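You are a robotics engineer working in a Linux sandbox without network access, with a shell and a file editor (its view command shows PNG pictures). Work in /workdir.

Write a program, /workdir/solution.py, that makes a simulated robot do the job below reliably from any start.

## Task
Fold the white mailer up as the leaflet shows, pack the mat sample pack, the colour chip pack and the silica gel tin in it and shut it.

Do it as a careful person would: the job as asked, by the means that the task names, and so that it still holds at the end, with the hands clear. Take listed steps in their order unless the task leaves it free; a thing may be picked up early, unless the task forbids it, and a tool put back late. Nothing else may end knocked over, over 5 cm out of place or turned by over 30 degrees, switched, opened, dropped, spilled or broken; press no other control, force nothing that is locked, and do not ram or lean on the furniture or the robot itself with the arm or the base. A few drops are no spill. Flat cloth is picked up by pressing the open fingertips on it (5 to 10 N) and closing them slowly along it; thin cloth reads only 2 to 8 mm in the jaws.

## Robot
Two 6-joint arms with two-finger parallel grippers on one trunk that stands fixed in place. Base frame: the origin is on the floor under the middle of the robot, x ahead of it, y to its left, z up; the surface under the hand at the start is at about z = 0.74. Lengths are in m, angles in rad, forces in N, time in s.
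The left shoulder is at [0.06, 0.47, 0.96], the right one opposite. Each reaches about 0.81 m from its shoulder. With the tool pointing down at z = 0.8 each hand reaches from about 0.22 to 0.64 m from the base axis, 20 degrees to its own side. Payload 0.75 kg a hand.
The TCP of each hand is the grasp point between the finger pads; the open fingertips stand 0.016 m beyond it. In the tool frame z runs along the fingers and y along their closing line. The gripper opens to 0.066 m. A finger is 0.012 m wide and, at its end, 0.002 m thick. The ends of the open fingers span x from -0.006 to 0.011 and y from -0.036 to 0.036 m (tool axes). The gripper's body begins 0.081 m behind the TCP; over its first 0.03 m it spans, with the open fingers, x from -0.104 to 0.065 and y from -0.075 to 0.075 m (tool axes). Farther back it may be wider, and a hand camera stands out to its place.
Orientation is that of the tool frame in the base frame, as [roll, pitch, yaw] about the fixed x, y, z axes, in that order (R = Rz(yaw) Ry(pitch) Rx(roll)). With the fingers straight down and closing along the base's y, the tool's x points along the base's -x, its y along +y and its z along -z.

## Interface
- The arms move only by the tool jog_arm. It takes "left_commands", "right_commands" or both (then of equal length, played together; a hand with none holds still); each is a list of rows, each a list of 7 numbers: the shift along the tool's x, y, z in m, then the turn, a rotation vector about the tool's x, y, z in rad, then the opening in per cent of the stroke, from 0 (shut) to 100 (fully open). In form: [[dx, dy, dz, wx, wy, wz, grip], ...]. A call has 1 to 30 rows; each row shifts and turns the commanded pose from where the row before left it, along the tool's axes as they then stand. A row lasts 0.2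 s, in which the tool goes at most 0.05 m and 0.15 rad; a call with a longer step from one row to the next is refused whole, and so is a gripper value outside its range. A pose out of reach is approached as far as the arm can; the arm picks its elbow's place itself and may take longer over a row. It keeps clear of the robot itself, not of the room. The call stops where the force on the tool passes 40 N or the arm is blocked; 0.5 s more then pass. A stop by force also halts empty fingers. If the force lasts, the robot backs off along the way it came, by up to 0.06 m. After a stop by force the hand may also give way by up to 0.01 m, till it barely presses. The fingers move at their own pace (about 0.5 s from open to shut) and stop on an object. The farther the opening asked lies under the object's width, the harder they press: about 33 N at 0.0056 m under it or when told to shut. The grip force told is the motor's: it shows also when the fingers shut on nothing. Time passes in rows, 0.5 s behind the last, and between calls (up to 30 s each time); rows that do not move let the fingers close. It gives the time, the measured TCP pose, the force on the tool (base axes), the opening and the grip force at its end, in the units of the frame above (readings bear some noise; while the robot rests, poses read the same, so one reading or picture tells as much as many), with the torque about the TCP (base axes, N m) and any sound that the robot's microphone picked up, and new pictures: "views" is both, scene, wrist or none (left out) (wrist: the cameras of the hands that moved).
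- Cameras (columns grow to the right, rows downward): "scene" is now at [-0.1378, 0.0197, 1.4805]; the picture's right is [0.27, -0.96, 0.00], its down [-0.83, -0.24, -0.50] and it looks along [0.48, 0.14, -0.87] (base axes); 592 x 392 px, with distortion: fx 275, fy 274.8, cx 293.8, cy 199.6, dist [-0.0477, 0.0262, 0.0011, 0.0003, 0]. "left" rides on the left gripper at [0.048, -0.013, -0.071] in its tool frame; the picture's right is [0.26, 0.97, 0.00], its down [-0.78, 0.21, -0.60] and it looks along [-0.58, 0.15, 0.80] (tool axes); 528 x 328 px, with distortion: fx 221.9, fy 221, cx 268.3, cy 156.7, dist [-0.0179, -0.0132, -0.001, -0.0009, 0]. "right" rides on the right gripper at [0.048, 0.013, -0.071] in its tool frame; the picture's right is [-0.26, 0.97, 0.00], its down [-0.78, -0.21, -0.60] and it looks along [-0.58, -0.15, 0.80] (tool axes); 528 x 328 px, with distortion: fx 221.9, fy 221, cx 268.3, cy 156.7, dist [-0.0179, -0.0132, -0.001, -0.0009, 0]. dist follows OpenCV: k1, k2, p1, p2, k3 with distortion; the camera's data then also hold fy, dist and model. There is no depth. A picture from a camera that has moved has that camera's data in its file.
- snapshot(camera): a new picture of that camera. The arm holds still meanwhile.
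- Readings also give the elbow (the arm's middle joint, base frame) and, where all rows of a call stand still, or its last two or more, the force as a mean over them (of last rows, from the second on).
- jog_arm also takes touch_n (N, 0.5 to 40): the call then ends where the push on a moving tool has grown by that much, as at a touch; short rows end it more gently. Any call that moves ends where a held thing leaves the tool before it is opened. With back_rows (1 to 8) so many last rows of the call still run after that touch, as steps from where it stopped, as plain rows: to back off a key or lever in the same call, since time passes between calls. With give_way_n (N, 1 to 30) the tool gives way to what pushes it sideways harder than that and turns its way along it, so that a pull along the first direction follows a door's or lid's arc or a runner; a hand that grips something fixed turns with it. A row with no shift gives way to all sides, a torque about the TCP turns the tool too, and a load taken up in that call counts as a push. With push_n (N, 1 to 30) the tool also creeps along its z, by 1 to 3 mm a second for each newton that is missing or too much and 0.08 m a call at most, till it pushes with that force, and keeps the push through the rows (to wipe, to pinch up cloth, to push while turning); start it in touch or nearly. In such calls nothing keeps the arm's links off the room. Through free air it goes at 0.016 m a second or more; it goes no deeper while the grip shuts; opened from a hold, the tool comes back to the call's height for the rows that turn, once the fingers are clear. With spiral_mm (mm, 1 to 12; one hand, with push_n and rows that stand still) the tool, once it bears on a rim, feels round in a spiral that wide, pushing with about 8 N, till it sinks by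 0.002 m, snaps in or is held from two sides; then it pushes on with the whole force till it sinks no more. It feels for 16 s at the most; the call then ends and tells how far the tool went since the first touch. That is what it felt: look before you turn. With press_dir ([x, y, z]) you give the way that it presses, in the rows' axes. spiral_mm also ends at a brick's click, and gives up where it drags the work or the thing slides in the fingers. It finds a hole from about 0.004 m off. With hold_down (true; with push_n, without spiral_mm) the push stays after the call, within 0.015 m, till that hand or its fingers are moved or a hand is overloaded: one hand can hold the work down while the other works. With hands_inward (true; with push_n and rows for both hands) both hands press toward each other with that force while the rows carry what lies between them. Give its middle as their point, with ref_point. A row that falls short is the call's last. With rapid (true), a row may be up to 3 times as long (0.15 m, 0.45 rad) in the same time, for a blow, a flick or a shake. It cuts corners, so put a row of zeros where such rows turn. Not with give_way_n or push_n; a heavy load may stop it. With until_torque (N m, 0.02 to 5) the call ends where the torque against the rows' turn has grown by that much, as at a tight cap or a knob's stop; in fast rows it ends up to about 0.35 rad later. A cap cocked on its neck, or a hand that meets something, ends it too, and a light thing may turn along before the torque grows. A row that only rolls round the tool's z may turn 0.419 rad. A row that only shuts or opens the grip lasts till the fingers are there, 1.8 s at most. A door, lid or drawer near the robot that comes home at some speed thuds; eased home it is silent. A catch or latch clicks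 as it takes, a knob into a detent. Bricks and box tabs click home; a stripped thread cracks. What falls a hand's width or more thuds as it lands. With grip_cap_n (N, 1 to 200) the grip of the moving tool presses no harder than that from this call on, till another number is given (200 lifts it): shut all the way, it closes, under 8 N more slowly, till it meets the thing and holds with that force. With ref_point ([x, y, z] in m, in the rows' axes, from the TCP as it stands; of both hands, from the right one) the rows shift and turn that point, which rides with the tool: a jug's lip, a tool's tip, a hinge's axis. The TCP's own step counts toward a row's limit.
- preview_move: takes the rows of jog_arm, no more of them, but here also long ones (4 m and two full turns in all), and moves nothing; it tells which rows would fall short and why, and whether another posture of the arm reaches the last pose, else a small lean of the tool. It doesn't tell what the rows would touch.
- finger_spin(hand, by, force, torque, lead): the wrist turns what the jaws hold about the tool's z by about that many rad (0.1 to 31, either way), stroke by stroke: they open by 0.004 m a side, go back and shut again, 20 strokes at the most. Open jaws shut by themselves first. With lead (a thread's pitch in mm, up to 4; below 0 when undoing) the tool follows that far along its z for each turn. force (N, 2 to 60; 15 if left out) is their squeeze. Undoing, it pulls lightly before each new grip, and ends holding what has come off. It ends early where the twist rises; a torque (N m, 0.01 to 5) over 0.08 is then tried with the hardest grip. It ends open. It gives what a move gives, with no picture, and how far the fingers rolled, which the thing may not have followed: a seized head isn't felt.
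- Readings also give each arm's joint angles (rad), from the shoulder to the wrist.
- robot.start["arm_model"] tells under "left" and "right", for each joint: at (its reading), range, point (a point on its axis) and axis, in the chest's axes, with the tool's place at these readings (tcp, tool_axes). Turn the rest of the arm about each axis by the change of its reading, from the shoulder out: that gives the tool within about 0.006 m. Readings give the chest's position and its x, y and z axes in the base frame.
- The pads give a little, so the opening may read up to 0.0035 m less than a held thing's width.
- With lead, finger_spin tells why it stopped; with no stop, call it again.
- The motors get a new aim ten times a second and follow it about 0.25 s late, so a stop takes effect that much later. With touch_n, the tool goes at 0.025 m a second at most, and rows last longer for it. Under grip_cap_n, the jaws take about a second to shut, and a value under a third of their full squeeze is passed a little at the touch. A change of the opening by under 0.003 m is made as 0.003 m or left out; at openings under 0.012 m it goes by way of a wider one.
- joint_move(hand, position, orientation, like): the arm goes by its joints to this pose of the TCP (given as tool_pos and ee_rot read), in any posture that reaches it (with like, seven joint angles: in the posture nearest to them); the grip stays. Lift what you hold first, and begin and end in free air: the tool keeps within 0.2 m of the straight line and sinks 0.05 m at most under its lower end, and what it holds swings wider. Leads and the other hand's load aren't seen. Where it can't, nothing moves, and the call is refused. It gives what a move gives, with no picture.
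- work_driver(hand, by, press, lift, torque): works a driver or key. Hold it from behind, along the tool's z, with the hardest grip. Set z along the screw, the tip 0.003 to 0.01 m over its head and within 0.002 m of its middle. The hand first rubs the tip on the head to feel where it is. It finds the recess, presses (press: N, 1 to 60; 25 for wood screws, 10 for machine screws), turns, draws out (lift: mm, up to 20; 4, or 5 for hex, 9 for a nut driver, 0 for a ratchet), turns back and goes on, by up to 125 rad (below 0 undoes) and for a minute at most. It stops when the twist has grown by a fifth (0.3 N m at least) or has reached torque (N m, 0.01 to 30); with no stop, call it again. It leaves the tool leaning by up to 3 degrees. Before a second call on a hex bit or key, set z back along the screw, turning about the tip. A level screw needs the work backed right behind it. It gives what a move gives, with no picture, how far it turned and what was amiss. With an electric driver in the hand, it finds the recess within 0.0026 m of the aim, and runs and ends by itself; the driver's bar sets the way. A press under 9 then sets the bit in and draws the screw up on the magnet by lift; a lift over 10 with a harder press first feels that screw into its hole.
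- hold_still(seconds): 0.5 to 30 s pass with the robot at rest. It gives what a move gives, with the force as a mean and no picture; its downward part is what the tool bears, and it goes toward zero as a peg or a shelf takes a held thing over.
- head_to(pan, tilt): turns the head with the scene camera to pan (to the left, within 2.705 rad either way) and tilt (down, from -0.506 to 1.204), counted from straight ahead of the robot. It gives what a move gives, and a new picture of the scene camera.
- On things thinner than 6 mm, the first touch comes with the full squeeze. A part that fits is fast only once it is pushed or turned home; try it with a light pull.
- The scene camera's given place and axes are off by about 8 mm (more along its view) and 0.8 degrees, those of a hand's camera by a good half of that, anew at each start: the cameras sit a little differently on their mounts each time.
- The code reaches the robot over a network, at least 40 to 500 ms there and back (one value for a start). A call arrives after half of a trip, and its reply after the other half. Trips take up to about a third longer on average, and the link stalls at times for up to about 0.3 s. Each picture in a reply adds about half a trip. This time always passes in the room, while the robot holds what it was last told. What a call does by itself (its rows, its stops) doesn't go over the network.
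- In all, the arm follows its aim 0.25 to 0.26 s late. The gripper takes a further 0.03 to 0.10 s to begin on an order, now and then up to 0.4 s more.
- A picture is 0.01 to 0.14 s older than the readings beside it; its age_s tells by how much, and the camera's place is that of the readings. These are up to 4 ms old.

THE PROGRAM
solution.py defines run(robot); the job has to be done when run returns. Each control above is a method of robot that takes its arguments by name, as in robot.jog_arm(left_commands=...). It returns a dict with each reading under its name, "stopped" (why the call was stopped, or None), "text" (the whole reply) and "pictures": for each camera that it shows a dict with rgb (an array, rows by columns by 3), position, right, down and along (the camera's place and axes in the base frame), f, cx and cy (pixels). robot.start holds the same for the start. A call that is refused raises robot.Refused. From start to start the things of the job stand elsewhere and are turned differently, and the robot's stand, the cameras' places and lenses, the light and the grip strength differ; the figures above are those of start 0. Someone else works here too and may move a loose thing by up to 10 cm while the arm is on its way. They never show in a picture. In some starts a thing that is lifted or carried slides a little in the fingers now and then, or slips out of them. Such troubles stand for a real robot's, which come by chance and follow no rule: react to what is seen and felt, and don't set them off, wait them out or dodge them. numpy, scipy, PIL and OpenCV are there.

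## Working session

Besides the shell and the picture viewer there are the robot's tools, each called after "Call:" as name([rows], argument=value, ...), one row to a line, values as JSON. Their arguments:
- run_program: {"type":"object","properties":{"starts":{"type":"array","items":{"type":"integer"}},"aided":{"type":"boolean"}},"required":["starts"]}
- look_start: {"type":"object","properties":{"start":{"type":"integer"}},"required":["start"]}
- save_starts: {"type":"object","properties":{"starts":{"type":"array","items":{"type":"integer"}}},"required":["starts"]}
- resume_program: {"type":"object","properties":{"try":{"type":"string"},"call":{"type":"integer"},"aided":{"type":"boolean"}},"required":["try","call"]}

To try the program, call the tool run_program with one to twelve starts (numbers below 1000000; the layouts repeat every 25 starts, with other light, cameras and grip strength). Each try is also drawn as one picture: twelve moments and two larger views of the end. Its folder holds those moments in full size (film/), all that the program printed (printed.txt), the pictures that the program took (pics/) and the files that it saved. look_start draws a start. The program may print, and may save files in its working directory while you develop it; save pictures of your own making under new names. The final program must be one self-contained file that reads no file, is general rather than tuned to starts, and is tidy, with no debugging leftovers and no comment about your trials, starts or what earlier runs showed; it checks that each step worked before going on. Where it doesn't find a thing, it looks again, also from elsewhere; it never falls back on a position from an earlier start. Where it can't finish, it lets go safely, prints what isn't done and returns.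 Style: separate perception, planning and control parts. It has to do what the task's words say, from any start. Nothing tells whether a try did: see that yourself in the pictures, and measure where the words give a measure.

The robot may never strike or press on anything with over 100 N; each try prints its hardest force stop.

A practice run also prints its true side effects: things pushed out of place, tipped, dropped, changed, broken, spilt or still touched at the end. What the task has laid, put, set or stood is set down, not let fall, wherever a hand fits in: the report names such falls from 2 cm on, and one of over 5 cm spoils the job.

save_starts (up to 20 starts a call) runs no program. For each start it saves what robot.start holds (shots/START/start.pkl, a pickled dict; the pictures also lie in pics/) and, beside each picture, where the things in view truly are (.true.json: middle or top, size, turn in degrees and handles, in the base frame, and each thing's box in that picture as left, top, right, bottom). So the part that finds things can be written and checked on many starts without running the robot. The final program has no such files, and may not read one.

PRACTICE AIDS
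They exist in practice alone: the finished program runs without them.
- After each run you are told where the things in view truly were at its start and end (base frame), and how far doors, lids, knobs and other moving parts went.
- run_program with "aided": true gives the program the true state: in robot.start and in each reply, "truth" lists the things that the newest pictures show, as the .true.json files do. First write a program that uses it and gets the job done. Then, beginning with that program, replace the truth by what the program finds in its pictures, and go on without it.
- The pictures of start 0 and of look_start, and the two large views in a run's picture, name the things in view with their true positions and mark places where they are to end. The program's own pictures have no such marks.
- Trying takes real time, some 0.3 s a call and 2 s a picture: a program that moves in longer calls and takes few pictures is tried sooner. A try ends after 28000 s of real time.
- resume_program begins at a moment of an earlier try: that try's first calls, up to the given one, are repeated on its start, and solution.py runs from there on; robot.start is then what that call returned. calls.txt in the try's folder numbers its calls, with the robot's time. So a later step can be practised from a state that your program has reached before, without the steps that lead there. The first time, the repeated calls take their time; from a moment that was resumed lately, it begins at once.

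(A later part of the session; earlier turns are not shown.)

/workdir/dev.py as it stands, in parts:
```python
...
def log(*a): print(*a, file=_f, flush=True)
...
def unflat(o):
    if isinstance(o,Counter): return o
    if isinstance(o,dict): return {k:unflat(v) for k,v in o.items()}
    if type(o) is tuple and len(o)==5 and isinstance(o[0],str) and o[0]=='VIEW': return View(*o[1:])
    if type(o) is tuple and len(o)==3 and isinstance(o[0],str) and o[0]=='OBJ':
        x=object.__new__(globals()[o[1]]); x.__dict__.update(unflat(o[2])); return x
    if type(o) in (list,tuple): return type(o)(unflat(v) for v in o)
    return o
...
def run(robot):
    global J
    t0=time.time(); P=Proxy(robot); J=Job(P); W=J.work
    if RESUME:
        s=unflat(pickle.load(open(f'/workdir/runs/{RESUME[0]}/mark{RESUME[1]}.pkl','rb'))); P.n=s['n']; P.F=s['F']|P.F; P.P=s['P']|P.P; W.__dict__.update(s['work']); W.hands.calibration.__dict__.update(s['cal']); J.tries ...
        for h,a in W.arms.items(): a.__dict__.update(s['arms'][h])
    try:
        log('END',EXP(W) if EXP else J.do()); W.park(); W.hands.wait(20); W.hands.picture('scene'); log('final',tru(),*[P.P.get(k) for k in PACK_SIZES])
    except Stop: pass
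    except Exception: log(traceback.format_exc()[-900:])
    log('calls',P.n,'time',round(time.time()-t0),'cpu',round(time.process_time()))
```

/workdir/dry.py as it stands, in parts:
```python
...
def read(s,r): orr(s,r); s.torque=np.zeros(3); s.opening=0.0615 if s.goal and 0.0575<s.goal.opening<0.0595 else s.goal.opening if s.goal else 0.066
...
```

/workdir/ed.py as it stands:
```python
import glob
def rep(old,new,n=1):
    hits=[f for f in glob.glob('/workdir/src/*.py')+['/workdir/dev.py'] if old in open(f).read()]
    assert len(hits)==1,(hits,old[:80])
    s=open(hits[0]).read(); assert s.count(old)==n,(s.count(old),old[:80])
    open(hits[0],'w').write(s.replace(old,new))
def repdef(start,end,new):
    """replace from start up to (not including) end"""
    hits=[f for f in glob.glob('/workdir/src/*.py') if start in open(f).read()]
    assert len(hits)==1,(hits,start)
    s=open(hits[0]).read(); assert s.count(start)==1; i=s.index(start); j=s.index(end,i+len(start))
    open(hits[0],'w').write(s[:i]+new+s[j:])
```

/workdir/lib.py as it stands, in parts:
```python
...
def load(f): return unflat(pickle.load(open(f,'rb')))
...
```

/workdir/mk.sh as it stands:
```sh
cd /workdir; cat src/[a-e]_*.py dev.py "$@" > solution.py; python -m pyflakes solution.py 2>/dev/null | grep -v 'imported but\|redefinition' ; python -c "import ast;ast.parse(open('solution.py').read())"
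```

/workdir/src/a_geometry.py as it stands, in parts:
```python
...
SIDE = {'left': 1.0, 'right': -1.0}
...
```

Call:
run_program(starts=[1,2,4,6,8,9], aided=true)

```text
start 1: the program ran to its end; ended at 1239 s after 559 calls; force stops 0; side effects: none; picture: runs/087_start1/film.png
truly, at the start (base frame, m): white mailer middle [0.471, 0.023, 0.741], turned 69.0 degrees; mat sample pack middle [0.342, -0.341, 0.748], turned -159.0 degrees; white mailer inside top [0.467, 0.024, 0.743], turned 69.0 degrees; colour chip pack middle [0.38, 0.337, 0.748], turned 89.0 degrees; silica gel tin middle [0.606, 0.306, 0.748], turned -153.0 degrees; white mailer left back ear middle [0.353, -0.058, 0.741], turned to 0.0 degrees (shut 90.0, open 0.0); white mailer left inner wall middle [0.402, -0.16, 0.741], turned to 0.0 degrees (shut 90.0, open 0.0); white mailer left wall top middle [0.413, -0.129, 0.741], turned to 0.0 degrees (shut 90.0, open 0.0); white mailer left outer wall middle [0.425, -0.098, 0.741], turned to -0.0 degrees (shut 90.0, open 0.0); white mailer left lid wing middle [0.278, -0.021, 0.741], turned to 0.0 degrees (shut 90.0, open 0.0); white mailer right lid wing middle [0.356, 0.184, 0.741], turned to 0.0 degrees (shut 90.0, open 0.0); white mailer right back ear middle [0.437, 0.162, 0.741], turned to 0.0 degrees (shut 90.0, open 0.0); white mailer left front ear middle [0.506, -0.116, 0.741], turned to -0.0 degrees (shut 90.0, open 0.0); white mailer back wall middle [0.393, 0.052, 0.741], turned to -0.0 degrees (shut 90.0, open 0.0); white mailer lid middle [0.317, 0.081, 0.741], turned to -0.0 degrees (shut 90.0, open 0.0); white mailer tuck flap middle [0.245, 0.109, 0.741], turned to -0.0 degrees (shut 90.0, open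 0.0)
truly, at the end (base frame, m): white mailer middle [0.412, 0.002, 0.783], turned -88.0 degrees; mat sample pack middle [0.342, -0.341, 0.748], turned -159.0 degrees; colour chip pack middle [0.341, 0.371, 0.748], turned 180.0 degrees; silica gel tin middle [0.473, 0.369, 0.748], turned 1.0 degrees; white mailer left front ear middle [0.389, 0.119, 0.847], turned to 5.2 degrees (shut 90.0, open 0.0); white mailer right front ear middle [0.392, -0.117, 0.849], turned to -10.4 degrees (shut 90.0, open 0.0); white mailer front wall middle [0.392, 0.001, 0.848], turned to 70.5 degrees (shut 90.0, open 0.0); white mailer left outer wall middle [0.408, 0.131, 0.784], turned to 0.6 degrees (shut 90.0, open 0.0); white mailer right outer wall middle [0.417, -0.127, 0.782], turned to 0.8 degrees (shut 90.0, open 0.0); white mailer left wall top middle [0.407, 0.165, 0.784], turned to 0.7 degrees (shut 90.0, open 0.0); white mailer right wall top middle [0.418, -0.161, 0.782], turned to -0.2 degrees (shut 90.0, open 0.0); white mailer left inner wall middle [0.413, 0.197, 0.79], turned to 15.3 degrees (shut 90.0, open 0.0); white mailer right inner wall middle [0.426, -0.192, 0.788], turned to 16.7 degrees (shut 90.0, open 0.0); white mailer left back ear middle [0.472, 0.122, 0.743], turned to -3.0 degrees (shut 90.0, open 0.0); white mailer right back ear middle [0.48, -0.114, 0.742], turned to -1.1 degrees (shut 90.0, open 0.0); white mailer back wall middle [0.477, 0.004, 0.743], turned to 48.6 degrees (shut 90.0, open 0.0)
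truly, parts that move: white mailer left back ear turns from 90 (shut) to 0 (open) degrees: 0 at the start, -26.2 to 0.7 on the way, -3 at the end; white mailer left inner wall turns from 90 (shut) to 0 (open) degrees: 0 at the start, 0 to 34.4 on the way, 15.3 at the end; white mailer left wall top turns from 90 (shut) to 0 (open) degrees: 0 at the start, 0 to 6.6 on the way, 0.7 at the end; white mailer left outer wall turns from 90 (shut) to 0 (open) degrees: -0 at the start, -0.2 to 3.3 on the way, 0.6 at the end; white mailer left lid wing turns from 90 (shut) to 0 (open) degrees: 0 at the start, -1.4 to 0.9 on the way, 0 at the end; white mailer right lid wing turns from 90 (shut) to 0 (open) degrees: 0 at the start, 0 to 15.3 on the way, 2.7 at the end; white mailer right back ear turns from 90 (shut) to 0 (open) degrees: 0 at the start, -26.2 to 0.5 on the way, -1.1 at the end; white mailer left front ear turns from 90 (shut) to 0 (open) degrees: -0 at the start, -23.6 to 9 on the way, 5.2 at the end
Could not slide the mailer to its place: the mailer cannot be made out.
Could not find the mailer again: the mailer cannot be made out.

start 2: the program ran to its end; ended at 832 s after 442 calls; force stops 0; side effects: none; picture: runs/087_start2/film.png
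truly, at the start (base frame, m): white mailer middle [0.324, -0.12, 0.741], turned -132.0 degrees; mat sample pack middle [0.402, -0.416, 0.748], turned 45.0 degrees; white mailer inside top [0.327, -0.123, 0.743], turned -132.0 degrees; colour chip pack middle [0.425, 0.288, 0.748], turned -54.0 degrees; silica gel tin middle [0.511, 0.147, 0.748], turned -39.0 degrees; white mailer left front ear middle [0.341, 0.022, 0.741], turned to -0.0 degrees (shut 90.0, open 0.0); white mailer left wall top middle [0.432, 0.002, 0.741], turned to 0.0 degrees (shut 90.0, open 0.0); white mailer left outer wall middle [0.41, -0.023, 0.741], turned to -0.0 degrees (shut 90.0, open 0.0); white mailer left inner wall middle [0.454, 0.027, 0.741], turned to 0.0 degrees (shut 90.0, open 0.0); white mailer front wall middle [0.262, -0.065, 0.741], turned to 0.0 degrees (shut 90.0, open 0.0); white mailer left back ear middle [0.463, -0.086, 0.741], turned to 0.0 degrees (shut 90.0, open 0.0); white mailer back wall middle [0.386, -0.175, 0.741], turned to -0.0 degrees (shut 90.0, open 0.0); white mailer right outer wall middle [0.238, -0.216, 0.741], turned to -0.0 degrees (shut 90.0, open 0.0); white mailer right back ear middle [0.307, -0.262, 0.741], turned to 0.0 degrees (shut 90.0, open 0.0); white mailer right wall top middle [0.216, -0.242, 0.741], turned to 0.0 degrees (shut 90.0, open 0.0); white mailer right front ear middle [0.185, -0.154, 0.741], turned to -0.0 degrees (shut 90.0, open 0.0)
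truly, at the end (base frame, m): white mailer middle [0.374, -0.024, 0.742], turned -92.0 degrees; mat sample pack middle [0.402, -0.416, 0.748], turned 45.0 degrees; white mailer inside top [0.378, -0.024, 0.743], turned -92.0 degrees; colour chip pack middle [0.341, 0.369, 0.748], turned -4.0 degrees; silica gel tin middle [0.49, 0.367, 0.748], turned -2.0 degrees; white mailer right front ear middle [0.29, -0.139, 0.753], turned to 0.0 degrees (shut 90.0, open 0.0); white mailer left front ear middle [0.299, 0.097, 0.753], turned to 0.0 degrees (shut 90.0, open 0.0); white mailer front wall middle [0.293, -0.021, 0.753], turned to 22.4 degrees (shut 90.0, open 0.0); white mailer right outer wall middle [0.369, -0.153, 0.742], turned to 0.1 degrees (shut 90.0, open 0.0); white mailer left outer wall middle [0.379, 0.105, 0.742], turned to 0.1 degrees (shut 90.0, open 0.0); white mailer right wall top middle [0.367, -0.187, 0.742], turned to 0.3 degrees (shut 90.0, open 0.0); white mailer left wall top middle [0.38, 0.139, 0.742], turned to -0.3 degrees (shut 90.0, open 0.0); white mailer right inner wall middle [0.366, -0.219, 0.75], turned to 15.2 degrees (shut 90.0, open 0.0); white mailer left inner wall middle [0.381, 0.171, 0.75], turned to 16.2 degrees (shut 90.0, open 0.0); white mailer right back ear middle [0.451, -0.145, 0.742], turned to 0.0 degrees (shut 90.0, open 0.0); white mailer left back ear middle [0.46, 0.091, 0.742], turned to 0.0 degrees (shut 90.0, open 0.0)
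truly, parts that move: white mailer left front ear turns from 90 (shut) to 0 (open) degrees: -0 at the start, -0 to -0 on the way, 0 at the end; white mailer left wall top turns from 90 (shut) to 0 (open) degrees: 0 at the start, -0.7 to 0.8 on the way, -0.3 at the end; white mailer left outer wall turns from 90 (shut) to 0 (open) degrees: -0 at the start, -0.1 to 0.1 on the way, 0.1 at the end; white mailer left inner wall turns from 90 (shut) to 0 (open) degrees: 0 at the start, 0 to 35.4 on the way, 16.2 at the end; white mailer front wall turns from 90 (shut) to 0 (open) degrees: 0 at the start, 0 to 45.3 on the way, 22.4 at the end; white mailer left back ear turns from 90 (shut) to 0 (open) degrees: 0 at the start, 0 to 0.4 on the way, 0 at the end; white mailer back wall turns from 90 (shut) to 0 (open) degrees: -0 at the start, -2.7 to -0 on the way, -0 at the end; white mailer right outer wall turns from 90 (shut) to 0 (open) degrees: -0 at the start, -0.2 to 0.1 on the way, 0.1 at the end

start 4: the program ran to its end; ended at 1905 s after 865 calls; force stops 1, the hardest at 40 N; side effects: none; picture: runs/087_start4/film.png
truly, at the start (base frame, m): white mailer middle [0.317, 0.014, 0.741], turned -81.0 degrees; mat sample pack middle [0.493, -0.233, 0.748], turned -106.0 degrees; white mailer inside top [0.321, 0.014, 0.743], turned -81.0 degrees; colour chip pack middle [0.463, 0.312, 0.748], turned 12.0 degrees; silica gel tin middle [0.326, 0.387, 0.748], turned 12.0 degrees; white mailer left lid wing middle [0.461, 0.149, 0.741], turned to 0.0 degrees (shut 90.0, open 0.0); white mailer left inner wall middle [0.285, 0.207, 0.741], turned to 0.0 degrees (shut 90.0, open 0.0); white mailer left back ear middle [0.378, 0.144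, 0.741], turned to 0.0 degrees (shut 90.0, open 0.0); white mailer front wall middle [0.235, 0.0, 0.741], turned to -0.0 degrees (shut 90.0, open 0.0); white mailer right front ear middle [0.256, -0.116, 0.741], turned to -0.0 degrees (shut 90.0, open 0.0); white mailer right outer wall middle [0.338, -0.113, 0.741], turned to -0.0 degrees (shut 90.0, open 0.0); white mailer left wall top middle [0.29, 0.174, 0.741], turned to 0.0 degrees (shut 90.0, open 0.0); white mailer right wall top middle [0.344, -0.147, 0.741], turned to 0.0 degrees (shut 90.0, open 0.0); white mailer back wall middle [0.399, 0.027, 0.741], turned to -0.0 degrees (shut 90.0, open 0.0); white mailer left outer wall middle [0.296, 0.141, 0.741], turned to -0.0 degrees (shut 90.0, open 0.0); white mailer right back ear middle [0.417, -0.089, 0.741], turned to 0.0 degrees (shut 90.0, open 0.0)
truly, at the end (base frame, m): white mailer middle [0.422, 0.001, 0.741], turned -90.0 degrees; white mailer right wall top middle [0.422, -0.094, 0.803], turned to 80.2 degrees (shut 90.0, open 0.0); white mailer left wall top middle [0.421, 0.096, 0.803], turned to 89.6 degrees (shut 90.0, open 0.0); white mailer right outer wall middle [0.422, -0.098, 0.772], turned to 89.6 degrees (shut 90.0, open 0.0); white mailer left outer wall middle [0.421, 0.099, 0.772], turned to 89.5 degrees (shut 90.0, open 0.0); white mailer right inner wall middle [0.422, -0.091, 0.774], turned to 99.0 degrees (shut 90.0, open 0.0); white mailer left inner wall middle [0.421, 0.092, 0.773], turned to 89.8 degrees (shut 90.0, open 0.0); white mailer left lid wing middle [0.423, 0.088, 0.778], turned to 89.0 degrees (shut 90.0, open 0.0)
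truly, parts that move: white mailer left lid wing turns from 90 (shut) to 0 (open) degrees: 0 at the start, 0 to 96.9 on the way, 89 at the end; white mailer left inner wall turns from 90 (shut) to 0 (open) degrees: 0 at the start, 0 to 107.1 on the way, 89.8 at the end; white mailer left back ear turns from 90 (shut) to 0 (open) degrees: 0 at the start, -28.6 to 135.8 on the way, 89.5 at the end; white mailer front wall turns from 90 (shut) to 0 (open) degrees: -0 at the start, -0 to 147.8 on the way, 89.3 at the end; white mailer right front ear turns from 90 (shut) to 0 (open) degrees: -0 at the start, -31.8 to 134.4 on the way, 89.5 at the end; white mailer right outer wall turns from 90 (shut) to 0 (open) degrees: -0 at the start, -0.1 to 90.4 on the way, 89.6 at the end; white mailer left wall top turns from 90 (shut) to 0 (open) degrees: 0 at the start, -0.2 to 94 on the way, 89.6 at the end; white mailer right wall top turns from 90 (shut) to 0 (open) degrees: 0 at the start, -0.6 to 97.9 on the way, 80.2 at the end
Could not set the colour chip pack aside: the colour chip pack is not where it was.
Could not raise the front wall: a move ended early: stopped in row 17 (left hand): the force on the tool passed its limit at 40 N (the readings are from after the stop); the commanded pose is now the measured one.

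start 6: the program ran to its end; ended at 847 s after 455 calls; force stops 0; side effects: none; picture: runs/087_start6/film.png
truly, at the start (base frame, m): white mailer middle [0.356, -0.043, 0.741], turned -142.0 degrees; mat sample pack middle [0.337, -0.43, 0.748], turned -19.0 degrees; white mailer inside top [0.359, -0.046, 0.743], turned -142.0 degrees; colour chip pack middle [0.303, 0.26, 0.748], turned -153.0 degrees; silica gel tin middle [0.55, 0.212, 0.748], turned -124.0 degrees; white mailer right lid wing middle [0.372, -0.24, 0.741], turned to 0.0 degrees (shut 90.0, open 0.0); white mailer lid middle [0.458, -0.173, 0.741], turned to -0.0 degrees (shut 90.0, open 0.0); white mailer tuck flap middle [0.506, -0.234, 0.741], turned to -0.0 degrees (shut 90.0, open 0.0); white mailer right back ear middle [0.314, -0.18, 0.741], turned to 0.0 degrees (shut 90.0, open 0.0); white mailer back wall middle [0.408, -0.109, 0.741], turned to -0.0 degrees (shut 90.0, open 0.0); white mailer left front ear middle [0.399, 0.094, 0.741], turned to -0.0 degrees (shut 90.0, open 0.0); white mailer front wall middle [0.305, 0.022, 0.741], turned to 0.0 degrees (shut 90.0, open 0.0); white mailer left outer wall middle [0.458, 0.036, 0.741], turned to -0.0 degrees (shut 90.0, open 0.0); white mailer right outer wall middle [0.255, -0.123, 0.741], turned to -0.0 degrees (shut 90.0, open 0.0); white mailer left wall top middle [0.484, 0.057, 0.741], turned to 0.0 degrees (shut 90.0, open 0.0); white mailer left lid wing middle [0.544, -0.105, 0.741], turned to 0.0 degrees (shut 90.0, open 0.0)
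truly, at the end (base frame, m): white mailer middle [0.416, 0.006, 0.742], turned -83.0 degrees; mat sample pack middle [0.337, -0.43, 0.748], turned -19.0 degrees; white mailer inside top [0.42, 0.006, 0.743], turned -83.0 degrees; colour chip pack middle [0.342, 0.367, 0.748], turned 6.0 degrees; silica gel tin middle [0.489, 0.37, 0.748], turned 5.0 degrees; white mailer left front ear middle [0.343, 0.115, 0.77], turned to -11.2 degrees (shut 90.0, open 0.0); white mailer right front ear middle [0.372, -0.118, 0.77], turned to -11.2 degrees (shut 90.0, open 0.0); white mailer front wall middle [0.362, -0.001, 0.772], turned to 86.6 degrees (shut 90.0, open 0.0); white mailer left outer wall middle [0.4, 0.134, 0.741], turned to -0.0 degrees (shut 90.0, open 0.0); white mailer left wall top middle [0.396, 0.167, 0.742], turned to 1.3 degrees (shut 90.0, open 0.0); white mailer left inner wall middle [0.392, 0.199, 0.751], turned to 17.0 degrees (shut 90.0, open 0.0); white mailer right outer wall middle [0.432, -0.122, 0.742], turned to 0.0 degrees (shut 90.0, open 0.0); white mailer right wall top middle [0.436, -0.156, 0.742], turned to 0.6 degrees (shut 90.0, open 0.0); white mailer right inner wall middle [0.44, -0.188, 0.75], turned to 15.4 degrees (shut 90.0, open 0.0); white mailer left back ear middle [0.476, 0.132, 0.761], turned to -0.0 degrees (shut 90.0, open 0.0); white mailer right back ear middle [0.504, -0.102, 0.761], turned to -0.0 degrees (shut 90.0, open 0.0)
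truly, parts that move: white mailer right lid wing turns from 90 (shut) to 0 (open) degrees: 0 at the start, 0 to 16.3 on the way, 7.1 at the end; white mailer lid turns from 90 (shut) to 0 (open) degrees: -0 at the start, -0 to 7.3 on the way, 0 at the end; white mailer tuck flap turns from 90 (shut) to 0 (open) degrees: -0 at the start, -0 to 0.1 on the way, 0 at the end; white mailer right back ear turns from 90 (shut) to 0 (open) degrees: 0 at the start, 0 to 0.3 on the way, -0 at the end; white mailer back wall turns from 90 (shut) to 0 (open) degrees: -0 at the start, -0.3 to 84.2 on the way, 41.2 at the end; white mailer left front ear turns from 90 (shut) to 0 (open) degrees: -0 at the start, -24.6 to 0.1 on the way, -11.2 at the end; white mailer front wall turns from 90 (shut) to 0 (open) degrees: 0 at the start, 0 to 145.2 on the way, 86.6 at the end; white mailer left outer wall turns from 90 (shut) to 0 (open) degrees: -0 at the start, -0.2 to 1 on the way, -0 at the end
Could not raise the back wall: the right hand does not reach [ 0.6 -0.1  0.8].
Could not raise the back wall: the right hand does not reach [ 0.6 -0.1  0.8].
Could not raise the back wall: the right hand does not reach [ 0.6 -0.1  0.8].
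Could not raise the back wall: the right hand does not reach [ 0.6 -0.1  0.8].

start 8: the program ran to its end; ended at 705 s after 385 calls; force stops 0; side effects: none; picture: runs/087_start8/film.png
truly, at the start (base frame, m): white mailer middle [0.353, 0.098, 0.741], turned -87.0 degrees; mat sample pack middle [0.463, -0.273, 0.748], turned 69.0 degrees; white mailer inside top [0.357, 0.098, 0.743], turned -87.0 degrees; colour chip pack middle [0.42, 0.376, 0.748], turned -178.0 degrees; silica gel tin middle [0.547, 0.313, 0.748], turned -76.0 degrees; white mailer right front ear middle [0.277, -0.024, 0.741], turned to -0.0 degrees (shut 90.0, open 0.0); white mailer right wall top middle [0.361, -0.065, 0.741], turned to 0.0 degrees (shut 90.0, open 0.0); white mailer right outer wall middle [0.359, -0.031, 0.741], turned to -0.0 degrees (shut 90.0, open 0.0); white mailer right inner wall middle [0.362, -0.098, 0.741], turned to 0.0 degrees (shut 90.0, open 0.0); white mailer left inner wall middle [0.344, 0.294, 0.741], turned to 0.0 degrees (shut 90.0, open 0.0); white mailer left wall top middle [0.346, 0.26, 0.741], turned to 0.0 degrees (shut 90.0, open 0.0); white mailer front wall middle [0.27, 0.094, 0.741], turned to -0.0 degrees (shut 90.0, open 0.0); white mailer left outer wall middle [0.347, 0.227, 0.741], turned to -0.0 degrees (shut 90.0, open 0.0); white mailer right back ear middle [0.44, -0.016, 0.741], turned to 0.0 degrees (shut 90.0, open 0.0); white mailer left back ear middle [0.429, 0.219, 0.741], turned to 0.0 degrees (shut 90.0, open 0.0); white mailer left front ear middle [0.266, 0.212, 0.741], turned to -0.0 degrees (shut 90.0, open 0.0)
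truly, at the end (base frame, m): white mailer middle [0.432, 0.005, 0.742], turned -84.0 degrees; mat sample pack middle [0.434, -0.367, 0.748], turned -179.0 degrees; white mailer inside top [0.436, 0.005, 0.743], turned -84.0 degrees; colour chip pack middle [0.42, 0.376, 0.748], turned -178.0 degrees; silica gel tin middle [0.516, 0.37, 0.748], turned -180.0 degrees; white mailer left front ear middle [0.362, 0.116, 0.77], turned to -13.4 degrees (shut 90.0, open 0.0); white mailer right front ear middle [0.385, -0.118, 0.77], turned to -13.4 degrees (shut 90.0, open 0.0); white mailer front wall middle [0.379, -0.001, 0.772], turned to 87.6 degrees (shut 90.0, open 0.0); white mailer left outer wall middle [0.42, 0.133, 0.741], turned to -0.0 degrees (shut 90.0, open 0.0); white mailer left wall top middle [0.417, 0.167, 0.742], turned to 1.2 degrees (shut 90.0, open 0.0); white mailer left inner wall middle [0.414, 0.199, 0.75], turned to 14.5 degrees (shut 90.0, open 0.0); white mailer right outer wall middle [0.445, -0.124, 0.742], turned to 0.2 degrees (shut 90.0, open 0.0); white mailer right wall top middle [0.448, -0.157, 0.742], turned to 0.0 degrees (shut 90.0, open 0.0); white mailer right inner wall middle [0.451, -0.189, 0.75], turned to 16.7 degrees (shut 90.0, open 0.0); white mailer left back ear middle [0.495, 0.129, 0.76], turned to 0.0 degrees (shut 90.0, open 0.0); white mailer right back ear middle [0.518, -0.106, 0.76], turned to 0.0 degrees (shut 90.0, open 0.0)
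truly, parts that move: white mailer right front ear turns from 90 (shut) to 0 (open) degrees: -0 at the start, -27.9 to -0 on the way, -13.4 at the end; white mailer right wall top turns from 90 (shut) to 0 (open) degrees: 0 at the start, -0.5 to 1.9 on the way, 0 at the end; white mailer right outer wall turns from 90 (shut) to 0 (open) degrees: -0 at the start, -0.2 to 0.7 on the way, 0.2 at the end; white mailer right inner wall turns from 90 (shut) to 0 (open) degrees: 0 at the start, 0 to 36.2 on the way, 16.7 at the end; white mailer left inner wall turns from 90 (shut) to 0 (open) degrees: 0 at the start, 0 to 33.2 on the way, 14.5 at the end; white mailer left wall top turns from 90 (shut) to 0 (open) degrees: 0 at the start, 0 to 5.2 on the way, 1.2 at the end; white mailer front wall turns from 90 (shut) to 0 (open) degrees: -0 at the start, -0 to 146.9 on the way, 87.6 at the end; white mailer left outer wall turns from 90 (shut) to 0 (open) degrees: -0 at the start, -0.2 to 1.1 on the way, -0 at the end
Could not raise the back wall: the right hand does not reach [ 0.6 -0.1  0.8].
Could not raise the back wall: the right hand does not reach [ 0.6 -0.1  0.8].
Could not raise the back wall: the right hand does not reach [ 0.6 -0.1  0.8].
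Could not raise the back wall: the right hand does not reach [ 0.6 -0.1  0.8].

start 9: the program ran to its end; ended at 742 s after 415 calls; force stops 0; side effects: none; picture: runs/087_start9/film.png
truly, at the start (base frame, m): white mailer middle [0.319, -0.071, 0.741], turned -99.0 degrees; mat sample pack middle [0.496, -0.332, 0.748], turned 89.0 degrees; white mailer inside top [0.323, -0.071, 0.743], turned -99.0 degrees; colour chip pack middle [0.458, 0.301, 0.748], turned 87.0 degrees; silica gel tin middle [0.563, 0.183, 0.748], turned 127.0 degrees; white mailer back wall middle [0.401, -0.084, 0.741], turned to -0.0 degrees (shut 90.0, open 0.0); white mailer right back ear middle [0.38, -0.2, 0.741], turned to 0.0 degrees (shut 90.0, open 0.0); white mailer right lid wing middle [0.464, -0.205, 0.741], turned to 0.0 degrees (shut 90.0, open 0.0); white mailer lid middle [0.481, -0.097, 0.741], turned to -0.0 degrees (shut 90.0, open 0.0); white mailer right outer wall middle [0.298, -0.198, 0.741], turned to -0.0 degrees (shut 90.0, open 0.0); white mailer left inner wall middle [0.351, 0.123, 0.741], turned to 0.0 degrees (shut 90.0, open 0.0); white mailer right wall top middle [0.292, -0.231, 0.741], turned to 0.0 degrees (shut 90.0, open 0.0); white mailer left wall top middle [0.346, 0.09, 0.741], turned to 0.0 degrees (shut 90.0, open 0.0); white mailer tuck flap middle [0.558, -0.11, 0.741], turned to -0.0 degrees (shut 90.0, open 0.0); white mailer right inner wall middle [0.287, -0.264, 0.741], turned to 0.0 degrees (shut 90.0, open 0.0); white mailer left outer wall middle [0.34, 0.057, 0.741], turned to -0.0 degrees (shut 90.0, open 0.0)
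truly, at the end (base frame, m): white mailer middle [0.432, 0.008, 0.742], turned -84.0 degrees; mat sample pack middle [0.434, -0.372, 0.748], turned 179.0 degrees; white mailer inside top [0.436, 0.009, 0.743], turned -84.0 degrees; colour chip pack middle [0.34, 0.371, 0.748], turned 176.0 degrees; silica gel tin middle [0.52, 0.366, 0.748], turned 176.0 degrees; white mailer left front ear middle [0.361, 0.119, 0.77], turned to -13.3 degrees (shut 90.0, open 0.0); white mailer right front ear middle [0.385, -0.115, 0.77], turned to -13.3 degrees (shut 90.0, open 0.0); white mailer front wall middle [0.378, 0.002, 0.772], turned to 87.7 degrees (shut 90.0, open 0.0); white mailer left outer wall middle [0.418, 0.136, 0.741], turned to -0.0 degrees (shut 90.0, open 0.0); white mailer left wall top middle [0.414, 0.17, 0.742], turned to 1.1 degrees (shut 90.0, open 0.0); white mailer right outer wall middle [0.445, -0.12, 0.742], turned to 0.2 degrees (shut 90.0, open 0.0); white mailer left inner wall middle [0.411, 0.202, 0.75], turned to 15.5 degrees (shut 90.0, open 0.0); white mailer right wall top middle [0.449, -0.154, 0.742], turned to 0.1 degrees (shut 90.0, open 0.0); white mailer right inner wall middle [0.452, -0.186, 0.75], turned to 16.4 degrees (shut 90.0, open 0.0); white mailer left back ear middle [0.494, 0.133, 0.76], turned to 0.0 degrees (shut 90.0, open 0.0); white mailer right back ear middle [0.519, -0.101, 0.76], turned to 0.0 degrees (shut 90.0, open 0.0)
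truly, parts that move: white mailer back wall turns from 90 (shut) to 0 (open) degrees: -0 at the start, -0.3 to 83.1 on the way, 39.7 at the end; white mailer right back ear turns from 90 (shut) to 0 (open) degrees: 0 at the start, 0 to 0.1 on the way, 0 at the end; white mailer right lid wing turns from 90 (shut) to 0 (open) degrees: 0 at the start, 0 to 14.7 on the way, 5.7 at the end; white mailer lid turns from 90 (shut) to 0 (open) degrees: -0 at the start, -0.3 to 7.5 on the way, -0.3 at the end; white mailer right outer wall turns from 90 (shut) to 0 (open) degrees: -0 at the start, -0.2 to 0.5 on the way, 0.2 at the end; white mailer left inner wall turns from 90 (shut) to 0 (open) degrees: 0 at the start, 0 to 34.5 on the way, 15.5 at the end; white mailer right wall top turns from 90 (shut) to 0 (open) degrees: 0 at the start, 0 to 2.2 on the way, 0.1 at the end; white mailer left wall top turns from 90 (shut) to 0 (open) degrees: 0 at the start, 0 to 3.2 on the way, 1.1 at the end
Could not raise the back wall: the right hand does not reach [ 0.6 -0.1  0.8].
Could not raise the back wall: the right hand does not reach [ 0.6 -0.1  0.8].
Could not raise the back wall: the right hand does not reach [ 0.6 -0.   0.8].
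Could not raise the back wall: the right hand does not reach [ 0.6 -0.1  0.8].
```

```bash
cd /workdir; cat > sm.sh <<'E'
# short summary of the last N runs: step list, troubles, end
cd /workdir; for d in $(ls -d runs/* | tail -${1:-1}); do echo "#### $d"; python - $d <<'P'
import sys,re
L=open(sys.argv[1]+'/log.txt').read().split('\n'); out=[]
for l in L:
    m=re.match(r'(\d+) (.*?) \d+s:',l)
    if m:
        w=m.group(2).replace(' sample pack','').replace('colour chip pack','chips').replace('silica gel ','').replace(' wall','').replace('right','R').replace('left','L').replace(' to its place','').replace('calibrate arms','cal').replace(' inner','')
        out.append(m.group(1)+':'+w)
    elif l.startswith('   ! ') and ('click' in l or 'left the tool' in l or 'ended' in l) or l.startswith('    .') or not l: pass
    else: out.append('\n'+l[:210]+'\n')
print(', '.join(out).replace('\n, ','\n').replace(', \n','\n').replace('\n\n','\n').strip())
P
done
E
sh sm.sh 6
```

```text
#### runs/087_start1
0:cal, 18:set chips aside, 34:set tin aside, 51:turn blank round, 63:turn blank round, 75:turn blank round, 88:turn blank round, 100:slide blank, 112:cal at bench, 138:start L
   MOVED 186 white  [400. -10. 742. -88.   0.] -> [400.  -2. 742. -90.   0.]
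165:start R, 195:start R, 225:start front, 254:start front, 286:prop back, 316:slide mailer, 334:raise front
   MOVED 371 white  [420.   2. 742. -89.   0.] -> [428.   1. 741. -86.   0.]
358:raise front, 382:raise back, 407:raise back
   MOVED 444 white  [428.   1. 741. -86.   0.] -> [439. -11. 741. -99.   0.]
432:turn L ears in
   TROUBLE 513 the mailer cannot be made out slide:1918 survey:1720 l e[1 1 0] F[-2 -1 0] o65.8 gNone r e[-1 0 1] F[3 -1 0] o66.1 gNone [412,2,-88,t49] B=49 BE-=-3 F=70 FE+=-10 FE-=5 i+=17 i-=15 w+=3
469:slide mailer
   TROUBLE 551 the mailer cannot be made out survey:1720 l e[1 0 0] F[-2 -2 1] o65.8 gNone r e[-2 1 1] F[0 0 1] o66.1 gNone [412,2,-88,t49] B=49 BE-=-3 F=70 FE+=-10 FE-=5 i+=17 i-=15 w+=3
521:find mailer again
stop before find the mailer again 559
calls 559 time 852 cpu 302
#### runs/087_start2
0:cal, 20:set chips aside, 37:set tin aside, 54:turn blank round, 67:cal at bench, 93:slide blank, 113:start L, 141:start L, 171:start R, 200:start front, 228:prop back, 259:start front, 290:prop back, 320:start front, 350:prop back, 381:prop back, 411:start front
stop before prop the back wall 442
calls 442 time 517 cpu 117
#### runs/087_start4
0:cal
   MOVED 22 colour [463. 312. 748.  12.   0.] -> [503. 365. 748.  12.   0.]
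   MOVED 23 colour [503. 365. 748.  12.   0.] -> [517. 385. 748.  12.   0.]
   TROUBLE 23 the colour chip pack is not where it was set_aside:1862 pick_up:1806 look_at_pack:1758 l e[-1 3 1] F[0 0 1] o66.1 gNone r e[0 -1 0] F[0 1 0] o66.1 gNone [317,14,-81,t0] 
18:set chips aside, 27:find mailer again, 29:find chips, 34:set mat aside, 52:slide blank, 63:cal at bench, 89:start L, 115:start R, 145:start front, 174:prop back
   MOVED 217 white  [414.   0. 742. -89.   0.] -> [426.   2. 742. -83.   0.]
204:raise front
   ! 241 stopped in row 17 (left hand): the force on the tool passed its limit at 40 N (the readings are from after the stop); the commanded pose is now the measured one
   TROUBLE 241 a move ended early: stopped in row 17 (left hand): the force on the tool passed its limit at 40 N (the readings are from raise_front:2011 overbend:1979 l e[0 0 0] F[1 1 0] o0.0 g0.1 r e[0 0 0] F[
   MOVED 242 white  [426.   2. 742. -83.   0.] -> [472.  17. 742. -78.   1.]
228:raise front, 249:find mailer again, 267:slide mailer, 288:raise front, 312:raise back
   MOVED 351 white  [423.   7. 741. -88.   0.] -> [412.   5. 742. -90.   0.]
337:raise back, 363:turn L ears in, 399:turn R ears in, 431:raise R side, 457:squares, 490:lock R side, 517:lock R side, 557:raise L side, 580:lock L side, 620:bend lid back, 647:pack mat, 671:pack chips, 698:pack tin
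   MOVED 728 white  [412.   5. 742. -90.   0.] -> [420.   7. 742. -91.   0.]
722:set lid upR, 750:turn wings in, 780:bend tuck flap, 808:shut lid, 835:press lid home, 850:press lid home
END None
final [422,1,-90,t0] B=91 F=89 lid=92 tuck=88 w+=89 w-=89 [425.  -3. 751. -90.   0.] [425.   5. 767. -89.   0.] [423.  18. 783.  89.   0.]
calls 865 time 1113 cpu 217
#### runs/087_start6
0:cal, 18:set chips aside, 32:set tin aside, 49:turn blank round, 63:cal at bench, 89:slide blank, 109:start L, 137:start L, 165:start L, 194:start R, 223:start front, 251:prop back
   MOVED 292 white  [407.   0. 742. -91.   0.] -> [415.   4. 742. -84.   0.]
281:raise front, 303:raise front, 324:raise front
   TROUBLE 355 the right hand does not reach [ 0.6 -0.1  0.8] raise_back:2023 reach:1974 solve:911 l e[0 0 0] F[-2 0 28] o0.0 g19.2 r e[0 0 0] F[1 -2 2] o66.1 g0.0 [416,5,-83,t0] B=41 F=87 FE+=-11 FE-=-11 i+=15
346:raise back, 363:find mailer again
   TROUBLE 382 the right hand does not reach [ 0.6 -0.1  0.8] raise_back:2023 reach:1974 solve:911 l e[0 0 0] F[1 0 26] o0.0 g20.4 r e[0 1 0] F[1 -1 0] o66.1 g0.1 [416,5,-83,t0] B=41 F=87 FE+=-11 FE-=-11 i+=15 
372:raise back, 390:find mailer again
   TROUBLE 409 the right hand does not reach [ 0.6 -0.1  0.8] raise_back:2023 reach:1974 solve:911 l e[-1 0 0] F[2 0 25] o0.0 g20.2 r e[0 0 1] F[1 -5 2] o66.1 g0.1 [416,6,-83,t0] B=41 F=87 FE+=-11 FE-=-11 i+=15
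400:raise back, 417:find mailer again
   TROUBLE 438 the right hand does not reach [ 0.6 -0.1  0.8] raise_back:2023 reach:1974 solve:911 l e[0 0 0] F[4 2 25] o0.0 g19.6 r e[-1 -1 -3] F[-1 4 -2] o66.1 g0.0 [416,6,-83,t0] B=41 F=87 FE+=-11 FE-=-11 i+
427:raise back, 446:find mailer again
stop before raise the back wall 455
calls 455 time 492 cpu 96
#### runs/087_start8
0:cal, 18:set tin aside, 36:set mat aside, 52:slide blank, 65:cal at bench, 91:start L, 120:start R, 147:start R, 176:start front, 205:prop back
   MOVED 248 white  [415.   7. 742. -91.   0.] -> [424.   7. 741. -86.   0.]
235:raise front, 259:raise front
   TROUBLE 290 the right hand does not reach [ 0.6 -0.1  0.8] raise_back:2023 reach:1974 solve:911 l e[0 0 0] F[4 3 22] o0.0 g21.9 r e[0 0 1] F[0 -6 2] o65.9 g0.1 [429,7,-84,t0] B=41 F=88 FE+=-13 FE-=-13 i+=17 
282:raise back, 298:find mailer again
   TROUBLE 318 the right hand does not reach [ 0.6 -0.1  0.8] raise_back:2023 reach:1974 solve:911 l e[-1 0 0] F[0 0 22] o0.0 g21.4 r e[-1 0 0] F[0 2 1] o65.9 g0.0 [430,7,-84,t0] B=40 F=88 FE+=-13 FE-=-13 i+=17
307:raise back, 326:find mailer again
   TROUBLE 343 the right hand does not reach [ 0.6 -0.1  0.8] raise_back:2023 reach:1974 solve:911 l e[0 0 0] F[3 1 26] o0.0 g21.6 r e[0 1 1] F[2 -6 3] o65.9 g0.0 [431,5,-84,t0] B=40 F=88 FE+=-13 FE-=-13 i+=17 
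335:raise back, 351:find mailer again
   MOVED 364 white  [424.   7. 741. -86.   0.] -> [432.   4. 741. -84.   0.]
   TROUBLE 368 the right hand does not reach [ 0.6 -0.1  0.8] raise_back:2023 reach:1974 solve:911 l e[-1 -1 0] F[1 1 26] o0.0 g22.1 r e[0 0 0] F[2 -6 1] o65.9 g0.0 [432,5,-84,t0] B=40 F=88 FE+=-13 FE-=-13 i+=1
360:raise back, 376:find mailer again
stop before raise the back wall 385
calls 385 time 414 cpu 84
#### runs/087_start9
0:cal, 21:set mat aside, 38:set chips aside, 56:set tin aside, 70:slide blank, 83:cal at bench, 109:start L, 137:start R, 165:start front, 193:start front, 221:prop back, 251:slide mailer
   MOVED 282 white  [423.   4. 741. -90.   0.] -> [431.   3. 741. -85.   0.]
271:raise front, 293:raise front
   TROUBLE 323 the right hand does not reach [ 0.6 -0.1  0.8] raise_back:2023 reach:1974 solve:911 l e[0 0 -1] F[3 2 25] o0.0 g25.6 r e[-1 0 0] F[2 -6 2] o65.9 g0.0 [432,6,-84,t0] B=40 F=88 FE+=-13 FE-=-13 i+=1
315:raise back, 331:find mailer again
   TROUBLE 348 the right hand does not reach [ 0.6 -0.1  0.8] raise_back:2023 reach:1974 solve:911 l e[0 0 0] F[4 2 23] o0.0 g25.5 r e[0 -1 1] F[1 -8 1] o65.9 g0.0 [432,7,-84,t0] B=40 F=88 FE+=-13 FE-=-13 i+=16
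340:raise back, 356:find mailer again
   TROUBLE 373 the right hand does not reach [ 0.6 -0.   0.8] raise_back:2023 reach:1974 solve:911 l e[0 0 0] F[4 4 22] o0.0 g25.3 r e[0 0 0] F[1 -7 2] o65.9 g0.1 [431,8,-84,t0] B=40 F=88 FE+=-13 FE-=-13 i+=16 
365:raise back, 381:find mailer again
   TROUBLE 398 the right hand does not reach [ 0.6 -0.1  0.8] raise_back:2023 reach:1974 solve:911 l e[0 0 0] F[2 1 23] o0.0 g25.9 r e[0 1 0] F[1 -6 3] o65.9 g0.0 [431,9,-84,t0] B=40 F=88 FE+=-13 FE-=-13 i+=16 
390:raise back, 406:find mailer again
stop before raise the back wall 415
calls 415 time 436 cpu 88
```

```bash
cd /workdir && for s in 1 2 4 6 8 9; do echo "## $s"; grep -E '^[0-9]+ (calibrate arms at|start|prop|raise (front|back)|turn (left|right)|slide)' runs/087_start$s/log.txt | sed -e 's/ wall//; s/ [0-9]*s: */ /; s/ inner//; s/calibrate arms at bench/cal/; s/ [0-9]*\/[0-9]*.*$//; s/foot \[[^]]*\] \[[^]]*\] \[[^]]*\]//' | cut -c1-130 | awk '!(/raise back/ && c++>1)'; done
```

```text
## 1
100 slide blank to its place [399,-4,-90,t0]  | d(1,1,0) 
112 cal  [399,-4,-90,t0]  | d(-4,-3,-0) 
138 start left [399,-4,-90,t0] i-=16 | d(-4,-3,-0) 
165 start right [400,-2,-90,t0] i+=3 i-=16 | d(-4,-3,0) 
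195 start right [400,-2,-90,t0] i+=17 i-=16 | d(-4,-3,-0) 
225 start front [401,-2,-90,t0] F=9 i+=17 i-=16 | d(-4,-3,-0) 
254 start front [402,-1,-90,t0] F=23 i+=17 i-=16 | d(-4,-4,0) 
286 prop back [401,2,-89,t0] B=42 F=18 i+=17 i-=16 w+=6 | d(-4,-3,-0) w+:0
316 slide mailer to its place [420,2,-89,t0] B=40 F=18 i+=17 i-=16 w+=6 | d(-4,-3,-1) w+:0
334 raise front [425,2,-86,t0] B=40 F=48 i+=17 i-=16 w+=6 | d(-4,-4,-0) w+:0
358 raise front [428,1,-85,t0] B=40 F=86 FE+=-11 FE-=-11 i+=17 i-=15 w+=6 | d(-3,-3,-1) w+:0
382 raise back [428,1,-85,t0] B=77 F=86 FE+=-11 FE-=-11 i+=17 i-=15 w+=6 | d(-3,-3,-1) w+:0
407 raise back [421,-2,-88,t0] B=87 BE+=-12 BE-=-12 F=86 FE+=-10 FE-=-10 i+=17 i-=15 w+=6 | d(-4,-4,-0) w+:0
432 turn left ears in [439,-10,-99,t0] B=83 BE+=-12 BE-=-12 F=71 FE+=-10 FE-=5 i+=17 i-=15 w+=5 | d(-3,-4,-1) w+:0
469 slide mailer to its place [412,2,-88,t49] B=49 BE-=-3 F=70 FE+=-10 FE-=5 i+=17 i-=15 w+=3 | d(3,-2,-2) B:83 BE+:-11 BE-:-11
## 2
67 cal  [372,-21,-97,t0]  | d(-5,3,-0) 
93 slide blank to its place [373,-23,-92,t0]  | d(-5,3,-0) 
113 start left [373,-24,-92,t0]  | d(-5,3,-0) 
141 start left [373,-25,-92,t0] i-=16 | d(-4,3,-0) 
171 start right [374,-25,-92,t0] i+=15 i-=16 | d(-5,3,-0) 
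200 start front [374,-25,-92,t0] F=15 i+=15 i-=16 | d(-5,3,-0) 
228 prop back [374,-25,-92,t0] F=9 i+=15 i-=16 | d(-6,3,-1) 
259 start front [374,-25,-92,t0] F=21 i+=15 i-=16 | d(-6,3,-0) 
290 prop back [374,-24,-92,t0] F=10 i+=15 i-=16 | d(-6,3,-0) 
320 start front [374,-24,-92,t0] F=23 i+=15 i-=16 | d(-6,3,-0) 
350 prop back [374,-25,-92,t0] F=10 i+=15 i-=16 | d(-5,3,-0) 
381 prop back [373,-24,-92,t0] F=10 i+=15 i-=16 | d(-5,3,-1) 
411 start front [374,-24,-92,t0] F=22 i+=15 i-=16 | d(-5,3,-0) 
## 4
52 slide blank to its place [417,0,-89,t0]  | d(-2,2,0) 
63 cal  [417,0,-89,t0]  | d(3,-3,-0) 
89 start left [418,-1,-89,t0] i-=16 | d(3,-4,-1) 
115 start right [418,-1,-89,t0] i+=16 i-=16 | d(4,-3,-1) 
145 start front [419,0,-89,t0] F=16 i+=16 i-=16 | d(4,-3,-1) 
174 prop back [419,3,-88,t0] B=42 F=13 i+=16 i-=16 w+=5 | d(4,-4,-0) w+:0
204 raise front [426,3,-83,t0] B=40 F=47 i+=16 i-=16 w+=5 | d(4,-3,-0) w+:0
228 raise front [472,17,-78,t0] B=38 F=71 i+=16 i-=16 w+=5 | d(-42,-17,-5) F:47 w+:0
267 slide mailer to its place [418,7,-88,t0] B=38 F=70 i+=16 i-=16 w+=5 | d(5,-3,-0) w+:0
288 raise front [419,8,-88,t0] B=38 F=88 FE+=-16 FE-=-16 i+=16 i-=16 w+=5 | d(5,-3,0) w+:0
312 raise back [419,8,-88,t0] B=77 F=88 FE+=-16 FE-=-16 i+=16 i-=16 w+=5 | d(5,-3,0) lid:6 w+:0
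337 raise back [412,5,-90,t0] B=88 BE+=-14 BE-=-14 F=88 FE+=-16 FE-=-16 i+=16 i-=16 w+=5 | d(5,-3,-1) 
363 turn left ears in [411,4,-90,t0] B=76 BE+=-14 BE-=81 F=83 FE+=-16 FE-=76 i+=16 i-=16 w+=5 | d(5,-4,-1) 
399 turn right ears in [412,4,-90,t0] B=72 BE+=85 BE-=81 F=81 FE+=80 FE-=76 i+=16 i-=16 w+=5 | d(4,-3,-1) 
## 6
63 cal  [422,3,-92,t0]  | d(11,1,-0) 
89 slide blank to its place [405,-1,-91,t0]  | d(10,2,0) 
109 start left [405,0,-91,t0]  | d(10,2,0) 
137 start left [404,0,-91,t0]  | d(11,2,0) 
165 start left [405,-1,-91,t0] i-=17 | d(11,3,0) 
194 start right [405,0,-91,t0] i+=16 i-=17 | d(11,1,0) 
223 start front [406,0,-91,t0] F=16 i+=15 i-=17 | d(11,2,0) 
251 prop back [408,3,-89,t0] B=43 F=13 i+=15 i-=17 w+=7 | d(11,2,-0) 
281 raise front [415,4,-84,t0] B=41 F=46 i+=15 i-=17 w+=7 | d(11,2,0) 
303 raise front [415,5,-83,t0] B=41 F=85 FE+=-6 FE-=-6 i+=15 i-=17 w+=7 | d(13,2,-1) 
324 raise front [416,5,-83,t0] B=41 F=87 FE+=-11 FE-=-11 i+=15 i-=17 w+=7 | d(12,3,-0) 
346 raise back [417,4,-83,t0] B=41 F=87 FE+=-11 FE-=-11 i+=15 i-=17 w+=7 | d(11,4,-0) 
372 raise back [417,5,-83,t0] B=41 F=87 FE+=-11 FE-=-11 i+=15 i-=17 w+=7 | d(12,1,-0) 
## 8
52 slide blank to its place [415,3,-89,t0]  | d(3,-3,-0) 
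65 cal  [415,3,-89,t0]  | d(0,-4,-0) 
91 start left [416,2,-89,t0] i-=15 | d(-0,-3,0) 
120 start right [416,4,-89,t0] i-=15 | d(0,-3,-0) 
147 start right [417,5,-89,t0] i+=17 i-=15 | d(-0,-3,-0) 
176 start front [419,7,-89,t0] F=15 i+=17 i-=15 | d(0,-3,-0) 
205 prop back [420,8,-88,t0] B=42 F=13 i+=17 i-=15 w+=6 | d(0,-3,0) w+:0
235 raise front [424,7,-86,t0] B=41 F=50 i+=17 i-=15 w+=6 | d(0,-3,0) w+:0
259 raise front [428,8,-84,t0] B=41 F=88 FE+=-13 FE-=-13 i+=17 i-=14 w+=6 | d(1,-4,-0) 
282 raise back [429,7,-84,t0] B=41 F=88 FE+=-13 FE-=-13 i+=17 i-=14 w+=6 | d(0,-3,-0) 
307 raise back [430,6,-84,t0] B=40 F=88 FE+=-13 FE-=-13 i+=17 i-=14 w+=6 | d(1,-2,-0) 
## 9
70 slide blank to its place [371,22,-90,t0]  | d(-2,-2,0) 
83 cal  [371,22,-90,t0]  | d(-7,-1,-0) 
109 start left [371,22,-90,t0] i-=16 | d(-6,-2,-0) 
137 start right [372,22,-90,t0] i+=17 i-=16 | d(-7,-2,-0) 
165 start front [372,22,-90,t0] i+=17 i-=16 | d(-6,-1,-0) 
193 start front [372,22,-90,t0] F=15 i+=17 i-=16 | d(-6,-1,-0) 
221 prop back [373,26,-89,t0] B=43 F=12 i+=17 i-=16 w+=6 | d(-6,-1,-0) w+:0
251 slide mailer to its place [424,4,-90,t0] B=39 F=13 i+=16 i-=16 w+=6 | d(-7,-2,0) w+:0
271 raise front [430,4,-85,t0] B=40 F=46 i+=16 i-=16 w+=6 | d(-6,-2,-0) w+:0
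293 raise front [433,5,-84,t0] B=40 F=88 FE+=-13 FE-=-13 i+=16 i-=16 w+=6 | d(-6,-2,-0) 
315 raise back [433,6,-84,t0] B=40 F=88 FE+=-13 FE-=-13 i+=16 i-=16 w+=6 | d(-6,-3,-0) 
340 raise back [432,7,-84,t0] B=40 F=88 FE+=-13 FE-=-13 i+=16 i-=16 w+=6 | d(-5,-2,-0) 
```

```bash
cd /workdir && cat > t.py <<'E'
from ed import *
rep("""        s=unflat(pickle.load(open(f'/workdir/runs/{RESUME[0]}/mark{RESUME[1]}.pkl','rb'))); P.n""","""        opts=[unflat(pickle.load(open(f'/workdir/runs/{r}/mark{n}.pkl','rb'))) for r,n in (RESUME if isinstance(RESUME,list) else [RESUME])]
        s=min(opts,key=lambda s:sum(np.linalg.norm(s['arms'][h]['tcp']-W.arms[h].tcp) for h in SIDE if 'left_tool_pos' in robot.start)+1e-3*sum(np.abs(s['P'][k]-P.P[k]).sum() for k in P.P if k in s['P'])+1e-3*sum(abs(s['F'][k]-P.F[k]) for k in P.F if k in s['F'])); P.n""")
E
python t.py; cat > exp.py <<'E'
RESUME=[('087_start2',228),('087_start6',109),('087_start1',432)]; STEPS=1; TRACE=('prop','start the','ears'); ONLY=('back','front','inner-','wing','lid')
E
sh mk.sh exp.py
```

```text
(no output)
```

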